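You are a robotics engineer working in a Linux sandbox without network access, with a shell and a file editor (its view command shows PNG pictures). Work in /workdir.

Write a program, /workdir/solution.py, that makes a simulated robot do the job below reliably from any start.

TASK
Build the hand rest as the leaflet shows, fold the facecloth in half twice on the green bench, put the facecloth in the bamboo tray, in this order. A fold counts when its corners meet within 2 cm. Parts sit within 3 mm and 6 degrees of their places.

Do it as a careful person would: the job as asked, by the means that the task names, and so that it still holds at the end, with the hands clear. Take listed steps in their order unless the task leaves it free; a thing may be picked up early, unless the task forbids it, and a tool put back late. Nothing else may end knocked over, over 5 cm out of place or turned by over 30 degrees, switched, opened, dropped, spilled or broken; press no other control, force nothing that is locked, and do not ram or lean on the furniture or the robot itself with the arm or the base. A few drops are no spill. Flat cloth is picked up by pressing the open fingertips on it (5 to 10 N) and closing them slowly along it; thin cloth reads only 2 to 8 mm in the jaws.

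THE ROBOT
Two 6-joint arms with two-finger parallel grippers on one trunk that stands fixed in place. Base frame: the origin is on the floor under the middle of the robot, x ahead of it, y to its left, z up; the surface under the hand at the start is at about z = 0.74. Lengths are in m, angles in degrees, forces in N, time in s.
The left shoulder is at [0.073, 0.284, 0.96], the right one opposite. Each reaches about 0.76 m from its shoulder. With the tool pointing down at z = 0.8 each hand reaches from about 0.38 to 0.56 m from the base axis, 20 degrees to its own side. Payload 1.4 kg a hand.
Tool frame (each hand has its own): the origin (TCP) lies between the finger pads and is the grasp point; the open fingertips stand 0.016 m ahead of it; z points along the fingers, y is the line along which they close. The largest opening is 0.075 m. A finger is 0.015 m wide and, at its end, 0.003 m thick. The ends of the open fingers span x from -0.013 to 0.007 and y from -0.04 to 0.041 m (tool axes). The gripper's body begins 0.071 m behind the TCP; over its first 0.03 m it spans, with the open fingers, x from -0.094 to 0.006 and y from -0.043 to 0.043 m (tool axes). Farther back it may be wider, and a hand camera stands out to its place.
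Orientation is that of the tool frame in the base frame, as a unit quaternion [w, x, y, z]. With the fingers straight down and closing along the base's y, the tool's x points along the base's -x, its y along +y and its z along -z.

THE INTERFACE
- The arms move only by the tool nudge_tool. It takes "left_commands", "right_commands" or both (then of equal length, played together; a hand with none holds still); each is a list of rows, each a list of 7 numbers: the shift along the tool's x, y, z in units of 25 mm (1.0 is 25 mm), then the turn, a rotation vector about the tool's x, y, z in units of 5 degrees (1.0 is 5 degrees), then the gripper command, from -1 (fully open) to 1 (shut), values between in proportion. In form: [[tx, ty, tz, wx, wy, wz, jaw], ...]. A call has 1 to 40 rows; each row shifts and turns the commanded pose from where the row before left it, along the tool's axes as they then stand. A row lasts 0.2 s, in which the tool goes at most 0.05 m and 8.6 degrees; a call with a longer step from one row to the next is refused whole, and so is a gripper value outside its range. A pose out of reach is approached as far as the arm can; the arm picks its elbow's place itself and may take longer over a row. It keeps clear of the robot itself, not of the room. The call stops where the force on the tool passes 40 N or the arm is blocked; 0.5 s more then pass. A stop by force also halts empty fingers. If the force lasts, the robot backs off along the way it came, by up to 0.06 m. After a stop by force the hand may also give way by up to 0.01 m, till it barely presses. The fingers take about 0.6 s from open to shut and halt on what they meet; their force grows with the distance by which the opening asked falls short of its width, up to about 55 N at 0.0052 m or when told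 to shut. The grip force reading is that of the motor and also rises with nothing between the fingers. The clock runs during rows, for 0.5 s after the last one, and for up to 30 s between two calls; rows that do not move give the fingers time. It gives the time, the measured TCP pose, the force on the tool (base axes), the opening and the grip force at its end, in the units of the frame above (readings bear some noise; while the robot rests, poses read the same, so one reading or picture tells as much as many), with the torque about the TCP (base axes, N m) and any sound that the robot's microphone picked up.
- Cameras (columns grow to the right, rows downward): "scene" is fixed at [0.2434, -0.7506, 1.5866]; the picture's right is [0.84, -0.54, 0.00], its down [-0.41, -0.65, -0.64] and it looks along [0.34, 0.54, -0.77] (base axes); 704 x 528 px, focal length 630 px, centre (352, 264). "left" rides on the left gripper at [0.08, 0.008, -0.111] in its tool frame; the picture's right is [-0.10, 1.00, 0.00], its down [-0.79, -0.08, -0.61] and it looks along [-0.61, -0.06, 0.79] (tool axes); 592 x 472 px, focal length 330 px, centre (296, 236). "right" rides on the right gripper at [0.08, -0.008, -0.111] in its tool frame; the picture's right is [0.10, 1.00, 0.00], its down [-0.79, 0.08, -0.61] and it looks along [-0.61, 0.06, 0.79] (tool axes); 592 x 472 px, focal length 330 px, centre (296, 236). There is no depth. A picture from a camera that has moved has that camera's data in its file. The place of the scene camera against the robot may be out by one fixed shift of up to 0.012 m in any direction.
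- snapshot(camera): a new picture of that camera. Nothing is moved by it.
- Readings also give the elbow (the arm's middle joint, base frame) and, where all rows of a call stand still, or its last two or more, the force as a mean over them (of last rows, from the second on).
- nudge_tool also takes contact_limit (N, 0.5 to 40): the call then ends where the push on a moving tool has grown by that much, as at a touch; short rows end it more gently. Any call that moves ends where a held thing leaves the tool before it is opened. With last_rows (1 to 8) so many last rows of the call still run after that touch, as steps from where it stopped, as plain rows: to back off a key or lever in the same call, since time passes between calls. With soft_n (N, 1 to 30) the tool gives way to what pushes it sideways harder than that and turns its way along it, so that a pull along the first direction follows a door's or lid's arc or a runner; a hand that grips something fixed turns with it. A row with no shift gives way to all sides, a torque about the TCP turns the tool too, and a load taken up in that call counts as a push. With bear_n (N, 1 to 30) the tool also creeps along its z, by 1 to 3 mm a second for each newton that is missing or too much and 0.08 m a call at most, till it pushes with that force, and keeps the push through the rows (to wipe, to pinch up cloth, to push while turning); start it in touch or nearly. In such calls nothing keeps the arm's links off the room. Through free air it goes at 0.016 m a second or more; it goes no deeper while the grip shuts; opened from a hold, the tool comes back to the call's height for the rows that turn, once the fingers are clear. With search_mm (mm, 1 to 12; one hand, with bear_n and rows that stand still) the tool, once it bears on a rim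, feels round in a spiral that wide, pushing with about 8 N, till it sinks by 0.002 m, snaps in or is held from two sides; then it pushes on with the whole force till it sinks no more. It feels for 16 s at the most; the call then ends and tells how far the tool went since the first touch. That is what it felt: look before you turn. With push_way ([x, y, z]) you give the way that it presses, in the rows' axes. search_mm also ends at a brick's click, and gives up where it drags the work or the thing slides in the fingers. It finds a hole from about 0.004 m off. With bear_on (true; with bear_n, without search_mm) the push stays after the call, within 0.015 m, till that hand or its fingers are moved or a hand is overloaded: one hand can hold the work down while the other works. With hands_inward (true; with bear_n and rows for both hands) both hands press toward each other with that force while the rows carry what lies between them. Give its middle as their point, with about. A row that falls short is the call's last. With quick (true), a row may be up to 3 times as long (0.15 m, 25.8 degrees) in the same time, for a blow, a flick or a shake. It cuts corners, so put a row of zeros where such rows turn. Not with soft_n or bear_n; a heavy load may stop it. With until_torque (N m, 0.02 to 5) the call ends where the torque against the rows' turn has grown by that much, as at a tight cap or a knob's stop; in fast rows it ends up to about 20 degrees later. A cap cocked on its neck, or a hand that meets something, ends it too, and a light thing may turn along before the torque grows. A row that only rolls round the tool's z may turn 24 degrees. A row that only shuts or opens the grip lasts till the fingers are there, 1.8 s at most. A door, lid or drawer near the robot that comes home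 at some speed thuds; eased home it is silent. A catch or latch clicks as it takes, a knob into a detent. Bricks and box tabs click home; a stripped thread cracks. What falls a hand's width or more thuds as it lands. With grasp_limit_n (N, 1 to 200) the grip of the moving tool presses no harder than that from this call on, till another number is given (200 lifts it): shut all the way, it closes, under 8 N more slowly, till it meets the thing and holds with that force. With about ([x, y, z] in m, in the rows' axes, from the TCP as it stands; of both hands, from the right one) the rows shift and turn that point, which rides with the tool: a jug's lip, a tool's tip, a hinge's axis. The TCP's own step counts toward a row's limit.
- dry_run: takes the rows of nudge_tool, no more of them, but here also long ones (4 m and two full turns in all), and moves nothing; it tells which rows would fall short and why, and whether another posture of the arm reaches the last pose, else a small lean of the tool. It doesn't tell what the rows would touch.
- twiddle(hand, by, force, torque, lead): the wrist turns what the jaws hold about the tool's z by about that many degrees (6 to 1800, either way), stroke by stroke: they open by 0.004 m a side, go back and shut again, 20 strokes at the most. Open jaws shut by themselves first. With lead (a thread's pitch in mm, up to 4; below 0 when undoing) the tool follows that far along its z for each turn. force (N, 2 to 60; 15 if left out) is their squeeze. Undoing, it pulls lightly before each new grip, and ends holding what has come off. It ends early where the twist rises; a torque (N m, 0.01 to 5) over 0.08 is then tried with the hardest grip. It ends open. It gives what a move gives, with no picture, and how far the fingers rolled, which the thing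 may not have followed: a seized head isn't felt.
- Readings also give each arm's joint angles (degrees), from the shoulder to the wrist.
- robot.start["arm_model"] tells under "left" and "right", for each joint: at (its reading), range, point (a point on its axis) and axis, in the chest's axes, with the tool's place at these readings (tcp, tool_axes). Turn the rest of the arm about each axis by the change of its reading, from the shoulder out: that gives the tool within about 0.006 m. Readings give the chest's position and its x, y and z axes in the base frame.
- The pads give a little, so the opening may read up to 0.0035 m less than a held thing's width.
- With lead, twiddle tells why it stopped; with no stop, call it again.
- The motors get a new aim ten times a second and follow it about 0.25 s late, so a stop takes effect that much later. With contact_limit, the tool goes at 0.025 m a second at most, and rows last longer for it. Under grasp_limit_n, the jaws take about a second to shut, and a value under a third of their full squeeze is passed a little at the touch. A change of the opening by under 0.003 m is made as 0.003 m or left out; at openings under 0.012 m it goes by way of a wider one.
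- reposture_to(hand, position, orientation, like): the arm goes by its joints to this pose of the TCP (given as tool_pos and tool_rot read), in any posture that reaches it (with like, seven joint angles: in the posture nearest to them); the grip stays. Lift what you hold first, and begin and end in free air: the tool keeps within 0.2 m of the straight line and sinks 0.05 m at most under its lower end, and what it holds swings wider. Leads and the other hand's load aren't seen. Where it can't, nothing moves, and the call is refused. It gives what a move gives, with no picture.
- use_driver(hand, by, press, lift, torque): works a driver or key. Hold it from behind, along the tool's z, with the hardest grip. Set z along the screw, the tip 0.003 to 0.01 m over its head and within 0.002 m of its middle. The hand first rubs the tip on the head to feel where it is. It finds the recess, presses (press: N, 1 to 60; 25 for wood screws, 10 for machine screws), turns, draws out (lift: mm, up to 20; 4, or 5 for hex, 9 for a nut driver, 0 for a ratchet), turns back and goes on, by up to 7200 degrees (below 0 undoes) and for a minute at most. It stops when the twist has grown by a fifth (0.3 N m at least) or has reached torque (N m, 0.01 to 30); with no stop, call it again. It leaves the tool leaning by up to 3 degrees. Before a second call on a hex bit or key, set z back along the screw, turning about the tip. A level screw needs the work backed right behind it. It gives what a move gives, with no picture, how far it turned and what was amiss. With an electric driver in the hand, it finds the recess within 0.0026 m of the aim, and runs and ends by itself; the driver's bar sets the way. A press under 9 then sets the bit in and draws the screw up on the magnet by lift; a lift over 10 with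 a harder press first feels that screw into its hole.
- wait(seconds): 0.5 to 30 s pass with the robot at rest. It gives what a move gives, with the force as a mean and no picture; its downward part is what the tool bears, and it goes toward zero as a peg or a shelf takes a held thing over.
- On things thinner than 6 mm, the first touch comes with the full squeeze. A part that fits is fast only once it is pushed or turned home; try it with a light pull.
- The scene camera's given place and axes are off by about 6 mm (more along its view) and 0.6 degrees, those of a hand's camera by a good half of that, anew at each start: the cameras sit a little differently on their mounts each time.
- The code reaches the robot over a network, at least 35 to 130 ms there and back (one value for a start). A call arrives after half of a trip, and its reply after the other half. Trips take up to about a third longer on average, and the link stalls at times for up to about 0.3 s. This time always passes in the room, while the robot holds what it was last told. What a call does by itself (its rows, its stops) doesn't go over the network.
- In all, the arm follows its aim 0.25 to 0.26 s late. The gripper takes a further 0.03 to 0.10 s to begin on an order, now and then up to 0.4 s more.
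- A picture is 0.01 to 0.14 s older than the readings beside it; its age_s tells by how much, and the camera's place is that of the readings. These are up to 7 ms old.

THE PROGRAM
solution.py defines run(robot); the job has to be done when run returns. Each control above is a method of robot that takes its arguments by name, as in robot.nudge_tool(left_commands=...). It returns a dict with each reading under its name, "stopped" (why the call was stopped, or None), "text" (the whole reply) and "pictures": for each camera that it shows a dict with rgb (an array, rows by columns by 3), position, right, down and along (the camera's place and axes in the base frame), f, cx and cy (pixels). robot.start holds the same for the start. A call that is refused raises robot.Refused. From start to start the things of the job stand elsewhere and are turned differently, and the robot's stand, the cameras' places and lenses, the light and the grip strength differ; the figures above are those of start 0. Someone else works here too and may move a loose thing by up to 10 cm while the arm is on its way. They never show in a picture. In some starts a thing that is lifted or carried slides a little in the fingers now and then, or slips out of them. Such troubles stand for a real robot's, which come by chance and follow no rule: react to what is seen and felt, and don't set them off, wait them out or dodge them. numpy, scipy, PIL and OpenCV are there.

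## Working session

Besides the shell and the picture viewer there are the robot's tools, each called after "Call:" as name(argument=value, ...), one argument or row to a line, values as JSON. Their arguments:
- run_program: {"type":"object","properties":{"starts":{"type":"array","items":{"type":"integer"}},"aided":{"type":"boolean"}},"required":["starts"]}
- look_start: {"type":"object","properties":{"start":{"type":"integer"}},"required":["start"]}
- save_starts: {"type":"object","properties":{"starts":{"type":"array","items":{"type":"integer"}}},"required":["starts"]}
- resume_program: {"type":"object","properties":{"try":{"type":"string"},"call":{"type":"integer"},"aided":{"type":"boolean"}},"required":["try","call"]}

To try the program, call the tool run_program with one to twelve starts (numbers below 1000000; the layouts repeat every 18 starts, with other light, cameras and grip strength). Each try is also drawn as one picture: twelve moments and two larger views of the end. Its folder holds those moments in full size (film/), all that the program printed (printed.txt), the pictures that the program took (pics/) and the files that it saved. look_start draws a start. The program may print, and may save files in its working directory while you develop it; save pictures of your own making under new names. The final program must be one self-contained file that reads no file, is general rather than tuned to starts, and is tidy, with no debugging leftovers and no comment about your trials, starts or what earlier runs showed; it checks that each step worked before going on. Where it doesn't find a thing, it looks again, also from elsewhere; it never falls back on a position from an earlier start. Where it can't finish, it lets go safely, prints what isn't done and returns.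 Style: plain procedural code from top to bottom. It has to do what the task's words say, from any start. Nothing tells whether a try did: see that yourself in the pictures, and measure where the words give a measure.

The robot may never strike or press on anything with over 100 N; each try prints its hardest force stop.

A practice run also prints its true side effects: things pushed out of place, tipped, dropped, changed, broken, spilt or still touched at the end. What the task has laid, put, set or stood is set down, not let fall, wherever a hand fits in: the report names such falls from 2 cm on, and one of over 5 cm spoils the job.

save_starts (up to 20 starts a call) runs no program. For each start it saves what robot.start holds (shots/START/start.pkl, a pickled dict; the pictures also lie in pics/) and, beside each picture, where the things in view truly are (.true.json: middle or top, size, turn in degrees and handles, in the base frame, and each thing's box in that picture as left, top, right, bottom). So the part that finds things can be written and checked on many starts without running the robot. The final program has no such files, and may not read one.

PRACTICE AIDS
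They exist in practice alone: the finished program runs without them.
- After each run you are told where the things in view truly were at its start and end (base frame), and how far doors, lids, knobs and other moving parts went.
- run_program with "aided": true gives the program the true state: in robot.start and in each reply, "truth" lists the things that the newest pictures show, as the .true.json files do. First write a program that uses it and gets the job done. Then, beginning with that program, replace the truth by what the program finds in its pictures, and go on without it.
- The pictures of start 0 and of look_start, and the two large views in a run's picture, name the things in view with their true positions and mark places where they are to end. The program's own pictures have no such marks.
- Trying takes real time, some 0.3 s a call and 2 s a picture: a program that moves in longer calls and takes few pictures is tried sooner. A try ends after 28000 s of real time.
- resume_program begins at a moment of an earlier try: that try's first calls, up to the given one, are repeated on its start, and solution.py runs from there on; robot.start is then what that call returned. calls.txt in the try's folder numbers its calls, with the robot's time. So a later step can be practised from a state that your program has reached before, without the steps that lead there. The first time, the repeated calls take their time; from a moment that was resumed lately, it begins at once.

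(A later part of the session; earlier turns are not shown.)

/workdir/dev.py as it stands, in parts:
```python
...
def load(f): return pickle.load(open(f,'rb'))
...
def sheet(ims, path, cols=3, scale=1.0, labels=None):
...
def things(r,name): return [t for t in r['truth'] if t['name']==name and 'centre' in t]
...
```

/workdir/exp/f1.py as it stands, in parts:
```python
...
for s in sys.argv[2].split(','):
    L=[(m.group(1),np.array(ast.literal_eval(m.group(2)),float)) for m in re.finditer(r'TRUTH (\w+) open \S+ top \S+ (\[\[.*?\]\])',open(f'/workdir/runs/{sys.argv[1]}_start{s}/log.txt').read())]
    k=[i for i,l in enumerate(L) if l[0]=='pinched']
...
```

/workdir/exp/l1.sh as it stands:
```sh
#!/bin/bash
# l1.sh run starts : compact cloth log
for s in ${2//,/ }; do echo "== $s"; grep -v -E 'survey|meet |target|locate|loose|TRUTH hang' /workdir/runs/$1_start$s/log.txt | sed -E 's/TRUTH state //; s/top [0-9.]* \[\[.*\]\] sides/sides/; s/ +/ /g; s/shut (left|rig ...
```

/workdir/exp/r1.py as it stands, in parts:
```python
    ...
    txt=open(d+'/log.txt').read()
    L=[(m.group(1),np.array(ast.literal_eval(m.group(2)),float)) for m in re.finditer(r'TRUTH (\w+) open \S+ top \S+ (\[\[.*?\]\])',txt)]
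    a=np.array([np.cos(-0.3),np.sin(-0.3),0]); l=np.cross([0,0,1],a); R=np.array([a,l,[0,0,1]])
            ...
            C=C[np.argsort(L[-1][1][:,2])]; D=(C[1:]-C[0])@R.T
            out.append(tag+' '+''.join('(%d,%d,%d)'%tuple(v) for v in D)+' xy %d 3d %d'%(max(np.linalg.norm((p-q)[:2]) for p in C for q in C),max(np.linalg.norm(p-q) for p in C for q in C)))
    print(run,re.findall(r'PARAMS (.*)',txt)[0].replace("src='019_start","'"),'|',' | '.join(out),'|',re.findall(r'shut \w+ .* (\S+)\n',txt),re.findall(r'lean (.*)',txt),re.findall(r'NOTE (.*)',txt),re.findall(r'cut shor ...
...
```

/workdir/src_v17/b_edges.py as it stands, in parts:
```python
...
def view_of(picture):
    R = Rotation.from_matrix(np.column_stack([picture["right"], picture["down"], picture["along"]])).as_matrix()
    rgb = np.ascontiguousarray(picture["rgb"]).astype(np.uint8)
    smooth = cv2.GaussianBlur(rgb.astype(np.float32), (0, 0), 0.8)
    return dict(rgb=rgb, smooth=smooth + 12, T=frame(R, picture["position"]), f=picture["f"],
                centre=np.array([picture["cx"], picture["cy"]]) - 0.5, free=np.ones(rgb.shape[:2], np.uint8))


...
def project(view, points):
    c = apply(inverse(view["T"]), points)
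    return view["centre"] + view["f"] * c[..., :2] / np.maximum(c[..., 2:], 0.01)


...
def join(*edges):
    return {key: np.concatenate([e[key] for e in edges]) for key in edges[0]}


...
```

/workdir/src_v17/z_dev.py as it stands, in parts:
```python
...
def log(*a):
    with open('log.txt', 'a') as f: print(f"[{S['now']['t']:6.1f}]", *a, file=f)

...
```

```bash
cd /workdir; cat > exp/l2.sh <<'EOF'
#!/bin/bash
# l2.sh run starts : compact log from the first fold on
for s in ${2//,/ }; do echo "== $s"; awk '/^\[.*\] strip/{f=1} f||/FAILED/' /workdir/runs/$1_start$s/log.txt | grep -v -E 'survey|TRUTH|^\[.*\] (pair|strip)| tray ' | sed -E 's/shut (l|r)[a-z]* \[[^]]*\] \[[^]]*\]/shut/; s/^\[ ?([0-9]*)\.[0-9]\]//; s/seize (l|r)[a-z]* \[[^]]*\]/\1/; s/([0-9])\. /\1 /g; s/([0-9])\.\]/\1]/g; s/(0\.[0-9]{4})[0-9]*/\1/g; s/miss .*/landed/' | tr '\n' ';' | sed -E 's/ +/ /g' | cut -c1-${W:-900}; echo; done
EOF
chmod +x exp/l2.sh; exp/l2.sh 031 0,1,2,3,4,5,6,7,8,9,13,15
```

```text
== 0
 l [-2.5 2.5]; shut 0.004; r [ 0 15]; shut 0.0022; marks [([6.5, -11.7], 0.004), ([25.0, -27.5], 0.002)]; landed; BOX [155.9 308.4] 0.0451; end right 32 pitch 30 [2 2.4 0 ]; shut 0.007; end left 36 pitch 35 [ 2.6 -13 0 ]; shut 0.006; drag 0.06 0.2186; marks [([19.0, 5.8], 0.0056), ([13.5, 23.7], 0.002)]; landed; BOX [163.5 153.4] 0.0238; packet right 37 closing -20 [-4.5 19.1 0 ]; shut 0.004; stow 0 (135, np.True_, 0); lifted True 0.0036 False; laid 0.0036 [-1.1 4.4 -1.1]; BOX [228 165.7] 0.0255;

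== 1
 l [2.5 0 ]; shut 0.0061; r [-2.5 10 ]; shut 0.0064; marks [([15.6, -23.5], 0.0023), ([32.5, 37.5], 0.0023)]; landed; BOX [162.7 296.6] 0.0401; end right 179 pitch 15 None; BOX [164.4 301.5] 0.041;

== 2

== 3
 l [-2.5 2.5]; shut 0.0029; r [ 2.5 15 ]; shut 0.0022; marks [([-1.0, -31.7], 0.0029), ([7.5, -27.5], 0.0019)]; landed; BOX [153.9 306.2] 0.0443; end right 32 pitch 30 [-0.3 3.2 0 ]; cut short: stopped in row 4 (right hand): the force on the tool passed its limit at 40 N (the reading; shut 0.0077; end left 36 pitch 35 [-0.3 -8.6 0 ]; shut 0.0038; drag 0.04 0.2566; marks [([2.1, -11.9], 0.0038), ([-5.5, 4.9], 0.0029)]; landed; BOX [172.1 154.1] 0.0246; packet right 40 closing -30 [-3.6 28 0 ]; shut 0.0072; stow 0 (135, np.True_, 0); lifted True 0.0067 False; laid 0.0067 [-6 1.1 2.9]; BOX [166.2 154.6] 0.022;

== 4
 l [ 0 -7.5]; shut 0.0067; r [-2.5 -7.5]; shut 0.0025; marks [([4.7, -19.6], 0.0025), ([25.0, -25.0], 0.0025)]; landed; BOX [155.2 315.3] 0.0461; end right 165 pitch 20 None; BOX [155.1 319.8] 0.0463;

== 5
 l [0 2.5]; shut 0.008; r [-5 2.5]; shut 0.0024; marks [([-1.0, -39.2], 0.0024), ([-2.5, -25.0], 0.0024)]; landed; BOX [155.3 316.5] 0.0462; end right 31 pitch 30 [-1.9 4.1 0 ]; shut 0.0032; end left 36 pitch 35 [ 3.7 -12.3 0 ]; cut short: stopped in row 4 (left hand): the force on the tool passed its limit at 40 N (the readings; shut 0.004; drag 0.07 0.2207; marks [([-8.1, 9.9], 0.004), ([-6.2, 28.9], 0.0032)]; landed; BOX [158.8 161 ] 0.024; packet right 159 closing -30 None; BOX [163.7 162.1] 0.0249;

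== 6
 l [-10 2.5]; shut 0.0079; r [5 2.5]; shut 0.0025; marks [([-14.4, -16.0], 0.0025), ([0.0, -22.5], 0.0025)]; landed; BOX [154.1 303.4] 0.0452; end right 104 pitch 40 [0.6 6.5 0 ]; shut 0.0032; end left 216 pitch 25 None; BOX [152.4 304.1] 0.0445;

== 7
 l [-5 5]; shut 0.0061; r [-2.5 10 ]; shut 0.0027; marks [([-11.0, -41.7], 0.0024), ([-5.0, -17.5], 0.0025)]; landed; BOX [156.8 305.8] 0.0455; end right 32 pitch 30 [-0.8 9.8 0 ]; shut 0.0046; end left 97 pitch 40 [ -2.4 -13.1 0 ]; cut short: stopped in row 4 (left hand): the force on the tool passed its limit at 40 N (the readings; shut 0.0065; drag 0.02 0.2476; marks [([-18.1, 3.6], 0.0039), ([-9.1, 14.0], 0.0045)]; landed; BOX [157.9 165.3] 0.0245; packet right 35 closing -30 [-8.3 16.3 0 ]; shut 0.0076; stow 0 (135, np.True_, 0); lifted True 0.0067 False; laid 0.0069 [-2.7 3.6 -0.9]; BOX [161.5 158.3] 0.023;

== 8
 l [2.5 5 ]; shut 0.0084; r [-5 7.5]; shut 0.0024; marks [([13.1, -38.5], 0.0024), ([10.0, -22.5], 0.0021)]; landed; BOX [151.1 306.5] 0.0449; end right 31 pitch 30 [-3.1 6.3 0 ]; cut short: stopped in row 4 (right hand): the force on the tool passed its limit at 40 N (the reading; shut 0.0042; end left 36 pitch 35 [-3.5 -9.7 0 ]; shut 0.0038; drag 0.03 0.2735; marks [([-4.9, -3.0], 0.0038), ([-14.5, 53.0], 0.0038)]; cut short: ["the arm can't take that pose from this posture; short by 0.006 m and 0.0 degrees"]; landed; BOX [162.8 160.6] 0.0239; packet right 121 closing -20 [-11 7.1 0 ]; shut 0.0035; stow 8 (45, np.True_, 12); cut short: stopped in row 23 (right hand): the held thing left the tool; the commanded pose is now th; lifted False 0.0 False; laid 0.0 [-0.9 0.2 1.8]; BOX [208.6 174 ] 0.0261;

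== 9
 l [-7.5 0 ]; shut 0.0027; r [0 0]; shut 0.0046; marks [([-11.0, -31.7], 0.0027), ([0.0, -27.5], 0.0027)]; landed; BOX [152.1 306.1] 0.0452; end right 32 pitch 30 [-0.1 2.1 0 ]; shut 0.003; end left 46 pitch 35 [-5.7 -6.6 0 ]; cut short: stopped in row 3 (left hand): the force on the tool passed its limit at 40 N (the readings; shut 0.0038; drag 0.03 0.2514; marks [([-13.2, 3.1], 0.0038), ([-10.1, 9.3], 0.003)]; landed; BOX [164.7 158.7] 0.0244; packet right 45 closing -30 [-12 17.6 0 ]; shut 0.0084; stow 0 (135, np.True_, 0); lifted True 0.0068 False; laid 0.0072 [-14.5 6.9 1.5]; BOX [157.3 157.3] 0.023;

== 13
 l [-5 2.5]; shut 0.0049; r [-7.5 7.5]; shut 0.0072; marks [([16.5, 13.3], 0.0026), ([35.0, -12.5], 0.0023)]; landed; BOX [152.3 308.2] 0.0451; end right 32 pitch 30 [-8.4 10.3 0 ]; shut 0.0032; end left 41 pitch 40 [ -1.8 -10.5 0 ]; cut short: stopped in row 4 (left hand): the force on the tool passed its limit at 40 N (the readings; shut 0.0035; drag 0.09 0.1942; marks [([4.4, 8.8], 0.0032), ([-4.7, 24.5], 0.0032)]; landed; BOX [160.1 166.1] 0.0243; packet right 45 closing -30 [-24.4 16.8 0 ]; shut 0.0072; stow 8 (45, np.True_, 12); lifted True 0.0046 False; laid 0.0046 [-16.9 11 -4.9]; BOX [154.1 166.2] 0.023;

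== 15
 l [-2.5 -2.5]; shut 0.0025; r [ 2.5 -2.5]; shut 0.0025; marks [([1.9, -19.0], 0.0025), ([12.5, -17.5], 0.0025)]; landed; BOX [305.8 151.7] 0.0446; end right 354 pitch 40 None; BOX [305.9 152.4] 0.0446;
```

```bash
cd /workdir; cat > exp/t1.py <<'EOF'
# when did the bridge move? t1.py run starts
exec(open('/workdir/dev.py').read())
for s in sys.argv[2].split(','):
    last=None
    for f in sorted(glob.glob(f'/workdir/runs/{sys.argv[1]}_start{s}/snap_*')):
        r=load(f); b=[t for t in r.get('truth') or [] if t['name']=='walnut bridge' and 'centre' in t]
        if b:
            p=np.array(b[0]['centre'])
            if last is not None and last[2]>0.81 and np.linalg.norm(p-last)>0.004: print(s,'before',lastf,'after',os.path.basename(f),r['now']['t'],last,p)
            last=p; lastf=(os.path.basename(f),r['now']['t'])
EOF
python3 exp/t1.py 031 1,5,8,13
```

```text
1 before ('snap_020_right_tray_view.pkl', 105.2) after snap_021_right_tray_view.pkl 107.0 [ 0.392 -0.08   0.843] [ 0.39  -0.079  0.838]
1 before ('snap_022_right_tray_view.pkl', 108.6) after snap_023_right_tray_view.pkl 120.8 [ 0.391 -0.078  0.836] [ 0.389 -0.079  0.816]
1 before ('snap_041_right_hover.pkl', 218.1) after snap_042_left_survey.pkl 258.1 [ 0.388 -0.079  0.816] [ 0.398 -0.018  0.795]
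5 before ('snap_016_right_tray_view.pkl', 91.7) after snap_017_right_tray_view.pkl 93.5 [ 0.468 -0.148  0.84 ] [ 0.464 -0.149  0.833]
5 before ('snap_018_right_tray_view.pkl', 95.0) after snap_019_right_tray_view.pkl 110.4 [ 0.466 -0.149  0.832] [ 0.466 -0.148  0.816]
5 before ('snap_072_scene_over.pkl', 552.5) after snap_073_scene_folded.pkl 556.4 [ 0.466 -0.148  0.816] [ 0.443 -0.198  0.777]
8 before ('snap_019_right_tray_view.pkl', 119.8) after snap_020_right_tray_view.pkl 121.4 [ 0.502 -0.198  0.843] [ 0.503 -0.198  0.837]
8 before ('snap_020_right_tray_view.pkl', 121.4) after snap_021_right_tray_view.pkl 123.0 [ 0.503 -0.198  0.837] [ 0.499 -0.199  0.829]
8 before ('snap_021_right_tray_view.pkl', 123.0) after snap_022_right_tray_view.pkl 140.9 [ 0.499 -0.199  0.829] [ 0.503 -0.198  0.816]
8 before ('snap_083_right_find_marks.pkl', 650.7) after snap_084_scene_over.pkl 656.4 [ 0.504 -0.201  0.816] [ 0.508 -0.202  0.818]
8 before ('snap_084_scene_over.pkl', 656.4) after snap_085_scene_folded.pkl 660.4 [ 0.508 -0.202  0.818] [ 0.58  -0.188  0.761]
13 before ('snap_021_right_tray_view.pkl', 96.2) after snap_022_right_tray_view.pkl 97.7 [ 0.452 -0.396  0.838] [ 0.45  -0.394  0.833]
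13 before ('snap_022_right_tray_view.pkl', 97.7) after snap_023_right_tray_view.pkl 114.0 [ 0.45  -0.394  0.833] [ 0.453 -0.393  0.816]
13 before ('snap_079_scene_laid.pkl', 532.0) after snap_080_scene_stowed.pkl 535.6 [ 0.453 -0.393  0.816] [ 0.459 -0.395  0.818]
```

```bash
cd /workdir; cat > exp/f2.py <<'EOF'
# corner offsets at each TRUTH line from the first fold on: f2.py run starts
import re,sys,ast,numpy as np,itertools
for s in sys.argv[2].split(','):
    txt=open(f'/workdir/runs/{sys.argv[1]}_start{s}/log.txt').read()
    k=txt.find('] strip')
    if k<0: print(s,'no fold'); continue
    L=[(m.group(1),np.array(ast.literal_eval(m.group(2)),float)) for m in re.finditer(r'TRUTH (\w+) open \S+ top \S+ (\[\[.*?\]\])',txt[k:])]
    out=[]; o=None; f=lambda v:'(%d,%d,%d)'%tuple(v)
    for tag,C in L:
        D=np.linalg.norm(C[:,None,:2]-C[:,:2],axis=2)
        if tag=='state': o=None; out.append('|'); continue
        if o is None and tag=='hang':
            near=np.argsort(C[:,0]); n=sorted(near[:2],key=lambda i:C[i,2]); fa=sorted(near[2:],key=lambda i:C[i,2]); o=[n[0],n[1],fa[0],fa[1]]; R=None
            out.append('hang z %d %d'%(C[o[0],2]-740,C[o[2],2]-740)); continue
        if o is None: continue
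        C=C[o]
        if R is None:
            a=C[2]-C[0]; a[2]=0; w=np.linalg.norm(a); a/=w; R=np.array([a,np.cross([0,0,1],a),[0,0,1]]); out.append('w%d yaw%d z%d,%d'%(w,np.degrees(np.arctan2(a[1],a[0])),C[0,2]-743,C[2,2]-743)); continue
        C=C@R.T
        if D.max()>230:
            if tag!='over': out.append(tag[:4]+' N'+f(C[1]-C[0])+' F'+f(C[3]-C[2]))
        elif tag in ('laid','touch','hang') and out[-1][:4] not in ('pinc','hang','touc') or D.max()>60 and tag=='laid': out.append('laid N'+f(C[1]-C[0])+' F'+f(C[3]-C[2]))
        elif tag not in ('touch',): out.append(tag[:4]+' '+(f(C[3]-C[2])+f(C[1]-C[2])+f(C[0]-C[2]) if tag in('folded','over') or '-v' in sys.argv else '')+' [%d]'%D.max())
    print(s,'; '.join(out))
EOF
python3 exp/f2.py 031 0,1,3,4,5,6,7,8,9,13,15; W=400 exp/l1.sh 031 2 | tail -12
```

```text
0 hang z 18 50; w293 yaw14 z0,0; fold N(4,18,6) F(-8,-7,11); pinc N(0,20,4) F(-7,-6,9); laid N(1,20,-1) F(-7,-5,9); over (-8,-6,12)(-40,28,23)(-40,8,23) [49]; fold (-7,-6,8)(-20,27,23)(-23,1,19) [36]; pinc  [32]; hang  [115]; laid N(32,34,-16) F(-80,-146,1); stow  [190]
1 hang z 18 36; w292 yaw-7 z8,0; fold N(-17,12,13) F(-2,37,18); fold N(-17,12,13) F(-2,37,18)
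3 hang z 33 38; w295 yaw11 z0,0; fold N(15,10,6) F(-3,-2,7); pinc N(0,8,4) F(-2,-2,5); laid N(0,9,4) F(-2,-2,5); over (-1,-1,6)(-34,16,23)(-36,7,19) [38]; fold (0,-2,5)(-21,8,19)(-25,-1,24) [25]; pinc  [15]; hang  [11]; laid  [9]; stow  [30]
4 hang z 19 32; w293 yaw18 z0,0; fold N(8,18,6) F(-2,12,12); fold N(8,18,6) F(-2,12,12)
5 hang z 30 24; w290 yaw11 z2,12; fold N(15,2,5) F(10,2,7); pinc N(0,2,3) F(9,4,6); laid N(1,3,3) F(8,5,5); over (6,3,6)(-23,28,20)(-24,24,17) [39]; fold (9,4,5)(4,21,16)(-9,12,18) [22]; stow  [22]
6 hang z 32 29; w294 yaw5 z12,2; fold N(5,10,5) F(0,1,13); fold N(0,9,7) F(0,2,10)
7 hang z 39 32; w292 yaw6 z0,9; fold N(16,0,14) F(7,2,6); pinc N(-2,3,16) F(5,4,5); laid N(0,3,15) F(5,4,5); over (5,5,6)(-19,21,36)(-19,18,20) [29]; fold (6,3,4)(13,20,16)(-4,12,17) [24]; pinc  [21]; hang  [19]; laid  [20]; stow  [15]
8 hang z 13 35; w292 yaw5 z0,11; fold N(4,18,6) F(6,5,0); pinc N(6,14,7) F(5,5,0); laid N(13,11,6) F(5,5,-1); over (6,5,0)(-11,39,30)(-10,22,9) [40]; fold (5,6,1)(10,41,6)(-6,22,3) [42]; pinc  [18]; hang  [154]; laid N(-21,113,0) F(4,19,-15); stow  [153]
9 hang z 48 27; w292 yaw11 z0,1; fold N(10,12,18) F(2,6,15); pinc N(-2,3,16) F(2,7,13); laid N(0,4,15) F(1,8,12); over (2,5,10)(-31,17,33)(-30,14,18) [35]; fold (2,6,7)(-2,16,15)(-18,3,15) [21]; pinc  [21]; hang  [20]; laid  [21]; stow  [18]
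13 hang z 17 49; w291 yaw17 z13,2; fold N(9,18,-1) F(1,12,17); pinc N(5,19,-5) F(2,12,17); laid N(-2,18,-6) F(2,12,17); over (2,10,16)(-27,26,23)(-30,7,28) [38]; fold (3,7,14)(-1,15,13)(-15,-1,15) [21]; pinc  [30]; hang  [15]; laid  [15]; stow  [46]
15 hang z 25 38; w297 yaw30 z0,8; fold N(17,4,17) F(4,6,4); fold N(17,4,17) F(4,6,4)
== 2
 ===== 0 leg right 24 [ -49.1 -116.5 30.6] lean 20.0 tray 0.91 104 part 0.96 104 0.87 [-0.8 0.2 -0.1 -0.1 -0 -0.9] err [ 1.1 0.1 -0.6] tray 0.84 88 part 0.95 103 0.87 [-0 -0.4 0 -0 0 -0.1] err [ 0.6 0.1 -0.5] closed r p=[ 0.6001 -0.3252 0.7925] err=[-0.7 1 -0.6] rot=[-0.1 -0 0.1] F=[-0.8, 0.8, 0.4] open=0.0224 ff=54.5 stop=None tray 0.92 305 hand [(0.57, 56, 1.38, [-0.1, 0.1, 0.1]), (0.94, 52, 1.8
open 0.51 sides [132, 241, 202, 181] shape [123 243 227 208] [199 198] area 206 pair 13 1233 yaw -4 pull left [0.43 0.29] -> [0.29 0.18] l [ 2.5 -7.5] shut 0.0 l [10 12.5] shut 0.0027
open 0.61 sides [116, 257, 202, 228] shape [161 238 233 255] [226 217] area 227 pair 227 31 yaw 5 pull left [0.31 0.32] -> [0.30 0.40] l [2.5 0 ] shut 0.0046
open 0.71 sides [153, 260, 217, 226] shape [215 252 250 255] [231 255] area 245 pair 11 26 yaw -4 pair 11 26 yaw -4 l [0 0] shut 0.0042 r [15 7.5] shut 0.0076 turn left 75 10 turn right 87 -2
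open 0.65 sides [174, 207, 224, 219] shape [190 286 223 255] [221 258] area 239 pair 27 16 yaw -10 pull left [0.36 0.01] -> [ 0.30 -0.05] l [-2.5 0 ] shut 0.0046
open 0.71 sides [158, 208, 222, 296] shape [195 281 223 293] [244 257] area 250 pair 20 26 yaw -1 pull left [0.30 0.13] -> [0.31 0.22] l [-2.5 -2.5] shut 0.0046
open 0.74 sides [165, 208, 236, 293] shape [204 281 226 290] [238 266] area 253 pair 22 16 yaw -12 pull left [0.28 0.02] -> [ 0.29 -0.05] l [-2.5 2.5] shut 0.0049
open 0.71 sides [169, 195, 221, 295] shape [186 268 230 295] [239 254] area 248 pair 25 23 yaw 5 pull left [0.26 0.13] -> [0.32 0.23] l [-2.5 0 ] shut 0.0042
open 0.73 sides [167, 206, 239, 289] shape [199 282 225 283] [234 264] area 251 pair 27 15 yaw -15 pull left [0.28 0.04] -> [ 0.29 -0.04] l [-5 2.5] shut 0.0042
open 0.71 sides [168, 198, 227, 297] shape [189 273 228 298] [240 258] area 249 pair 25 21 yaw 6 pull left [0.26 0.13] -> [0.32 0.23] l [-2.5 -2.5] shut 0.0038 
```

```bash
cd /workdir; cat > exp/v12.py <<'EOF'
# scene crops round the cloth: v12.py run starts tags(last occurrences, comma) [half size]
exec(open('/workdir/dev.py').read())
ims=[];labels=[]; tags=sys.argv[3].split(','); H=int(sys.argv[4]) if len(sys.argv)>4 else 80
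for s in sys.argv[2].split(','):
    fs=sorted(glob.glob(f'/workdir/runs/{sys.argv[1]}_start{s}/snap_*'))
    for tag in tags:
        name,_,k=tag.partition(':'); m=[f for f in fs if f.endswith('scene_'+name+'.pkl')]
        try: r=load(m[int(k or -1)])
        except IndexError: ims.append(np.zeros((10,10,3),np.uint8)); labels.append(''); continue
        v=view_of(r['pic']); c=things(r,'facecloth')
        u=project(v,np.array([c[0]['centre']]))[0] if c else np.array([300,250])
        ims.append(cv2.resize(cv2.getRectSubPix(v['rgb'],(2*H,2*H),tuple(map(float,u))),(300,300),interpolation=cv2.INTER_CUBIC)); labels.append(f'{s} {tag}')
sheet(ims,'/workdir/pics/a.png',len(tags),1.0,labels)
EOF
rm -f pics/a.png; python3 exp/v12.py 031 3,7,9,13 pinched,hang,touch,laid,stowed 100; grep -h -A1 'cut short: stopped in row [34]' runs/031_start{3,5,7,9}/log.txt | cut -c1-130 | grep shut;  for s in 0 3 5 7 9 13; do grep shut runs/031_start$s/log.txt | tail -3; done | cut -c10-
```

```text
[ 601.6]   shut right [1.3 5.2 3.8] [-1.1, -0.2, 2.2] 0.0077
[ 606.1]   shut left [-0.9 -7.4 -0.1] [0.3, 1.0, 1.5] 0.004
[ 465.2]   shut left [12.8 -1.8  1.6] [-3.0, 2.6, 11.4] 0.0065
[ 422.1]   shut left [ 3.5 -7.   7.9] [-0.5, 0.5, 2.9] 0.0038
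  shut right [13.8  6.8 -2.2] [-2.3, -0.9, 7.1] 0.007
  shut left [25.1 -6.   1. ] [-2.9, 1.3, 7.3] 0.006
  shut right [-3.7 16.1 -1.5] [1.1, -2.2, 9.7] 0.004
  shut right [1.3 5.2 3.8] [-1.1, -0.2, 2.2] 0.0077
  shut left [20.  -9.2  2.4] [-2.8, 1.1, 8.7] 0.0038
  shut right [-3.9 16.1 -0.7] [-0.9, -2.3, 10.9] 0.0072
  shut right [10.   3.4  1.5] [-1.0, 1.7, 9.2] 0.0024
  shut right [19.5  9.9  1.2] [-3.4, -1.6, 7.2] 0.0032
  shut left [-0.9 -7.4 -0.1] [0.3, 1.0, 1.5] 0.004
  shut right [26.2 14.3  4.7] [-2.8, -1.8, 10.8] 0.0046
  shut left [12.8 -1.8  1.6] [-3.0, 2.6, 11.4] 0.0065
  shut right [ 3.6 21.8  4.7] [-0.7, -3.3, 9.9] 0.0076
  shut right [18.  11.2  0.7] [-3.7, -1.6, 8.6] 0.003
  shut left [ 3.5 -7.   7.9] [-0.5, 0.5, 2.9] 0.0038
  shut right [ 0.5 20.5  3.2] [-0.7, -2.8, 9.8] 0.0084
  shut right [17.6 15.3 -1.4] [-3.0, -2.2, 10.0] 0.0032
  shut left [ 2.1 -7.4  4.1] [-0.6, -0.2, 2.2] 0.0035
  shut right [-0.3 24.5 -1.6] [-2.6, -2.7, 8.6] 0.0072
```

View /workdir/pics/a.png

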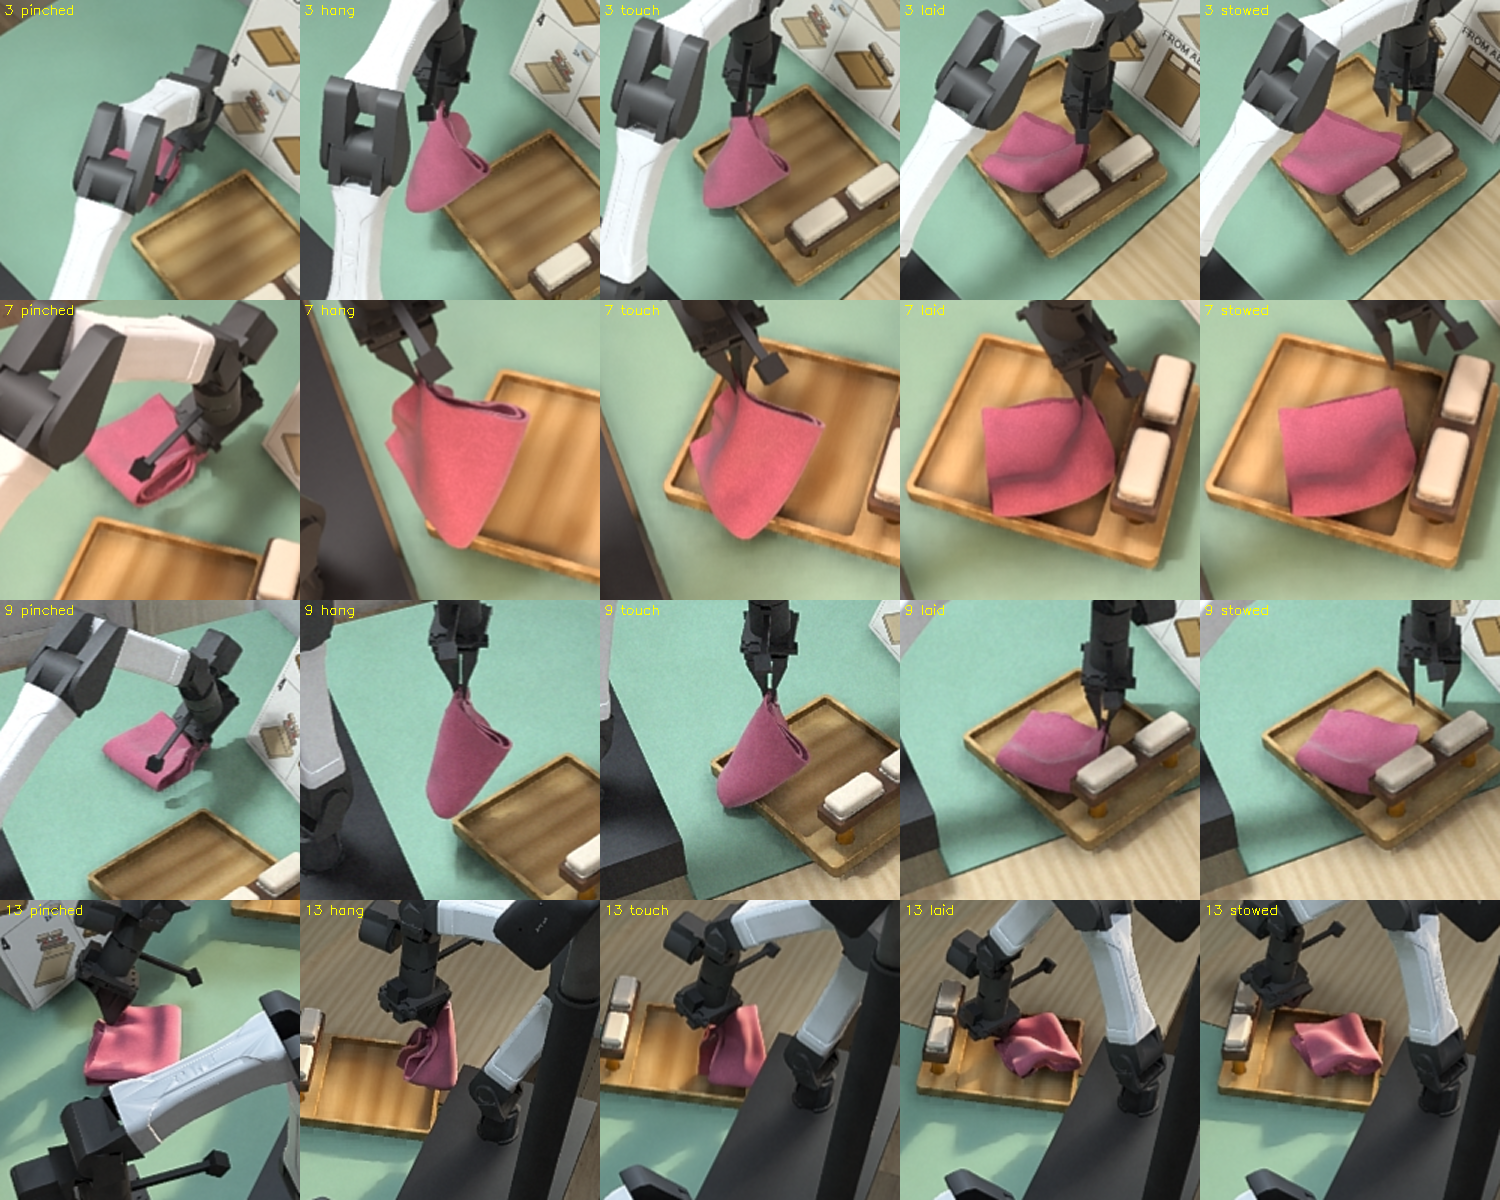

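```bash
cd /workdir && ls src exp | head -120 && wc -l src/*.py && cat build.sh
```

```text
exp:
agg15.py
ba.py
c1.py
c2.py
calib.py
calib2.py
col.py
common.py
dims.py
dims2.py
e1.py
e10.py
e11.py
e12.py
e13.py
e14.py
e15.py
e16.py
e17.py
e18.py
e19.py
e2.py
e20.py
e21.py
e3.py
e4.py
e5.py
e6.py
e7.py
e8.py
e9.py
f1.py
f2.py
finger.py
k30.py
k31.py
k32.py
k33.py
k34.py
l1.sh
l2.sh
lay.py
layout0.pkl
layout1.pkl
layout10.pkl
layout11.pkl
layout12.pkl
layout13.pkl
layout14.pkl
layout15.pkl
layout16.pkl
layout17.pkl
layout2.pkl
layout3.pkl
layout4.pkl
layout5.pkl
layout6.pkl
layout7.pkl
layout8.pkl
layout9.pkl
lens.py
queue.txt
r1.py
states.pkl
t1.py
t10.py
t11.py
t12.py
t13.py
t14.py
t15.py
t16.py
t17.py
t18.py
t19.py
t2.py
t3.py
t4.py
t5.py
t6.py
t7.py
t8.py
t9.py
trayfits.pkl
v1.py
v10.py
v11.py
v12.py
v2.py
v3.py
v4.py
v5.py
v6.py
v7.py
v8.py
v9.py

src:
a_base.py
b_edges.py
c_things.py
d_calib.py
e_find.py
f_reach.py
g_build.py
h_cloth.py
i_handle.py
j_stow.py
z_dev.py
   246 src/a_base.py
   217 src/b_edges.py
    50 src/c_things.py
   124 src/d_calib.py
   167 src/e_find.py
   138 src/f_reach.py
   317 src/g_build.py
   167 src/h_cloth.py
   438 src/i_handle.py
    70 src/j_stow.py
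   106 src/z_dev.py
  2040 total
#!/bin/bash
# usage: build.sh exp/file.py  -> solution.py = library + dev helpers + experiment
cd /workdir
cat src/[a-y]_*.py src/z_dev.py "$1" > solution.py && python3 -c "import ast;ast.parse(open('solution.py').read())"
```

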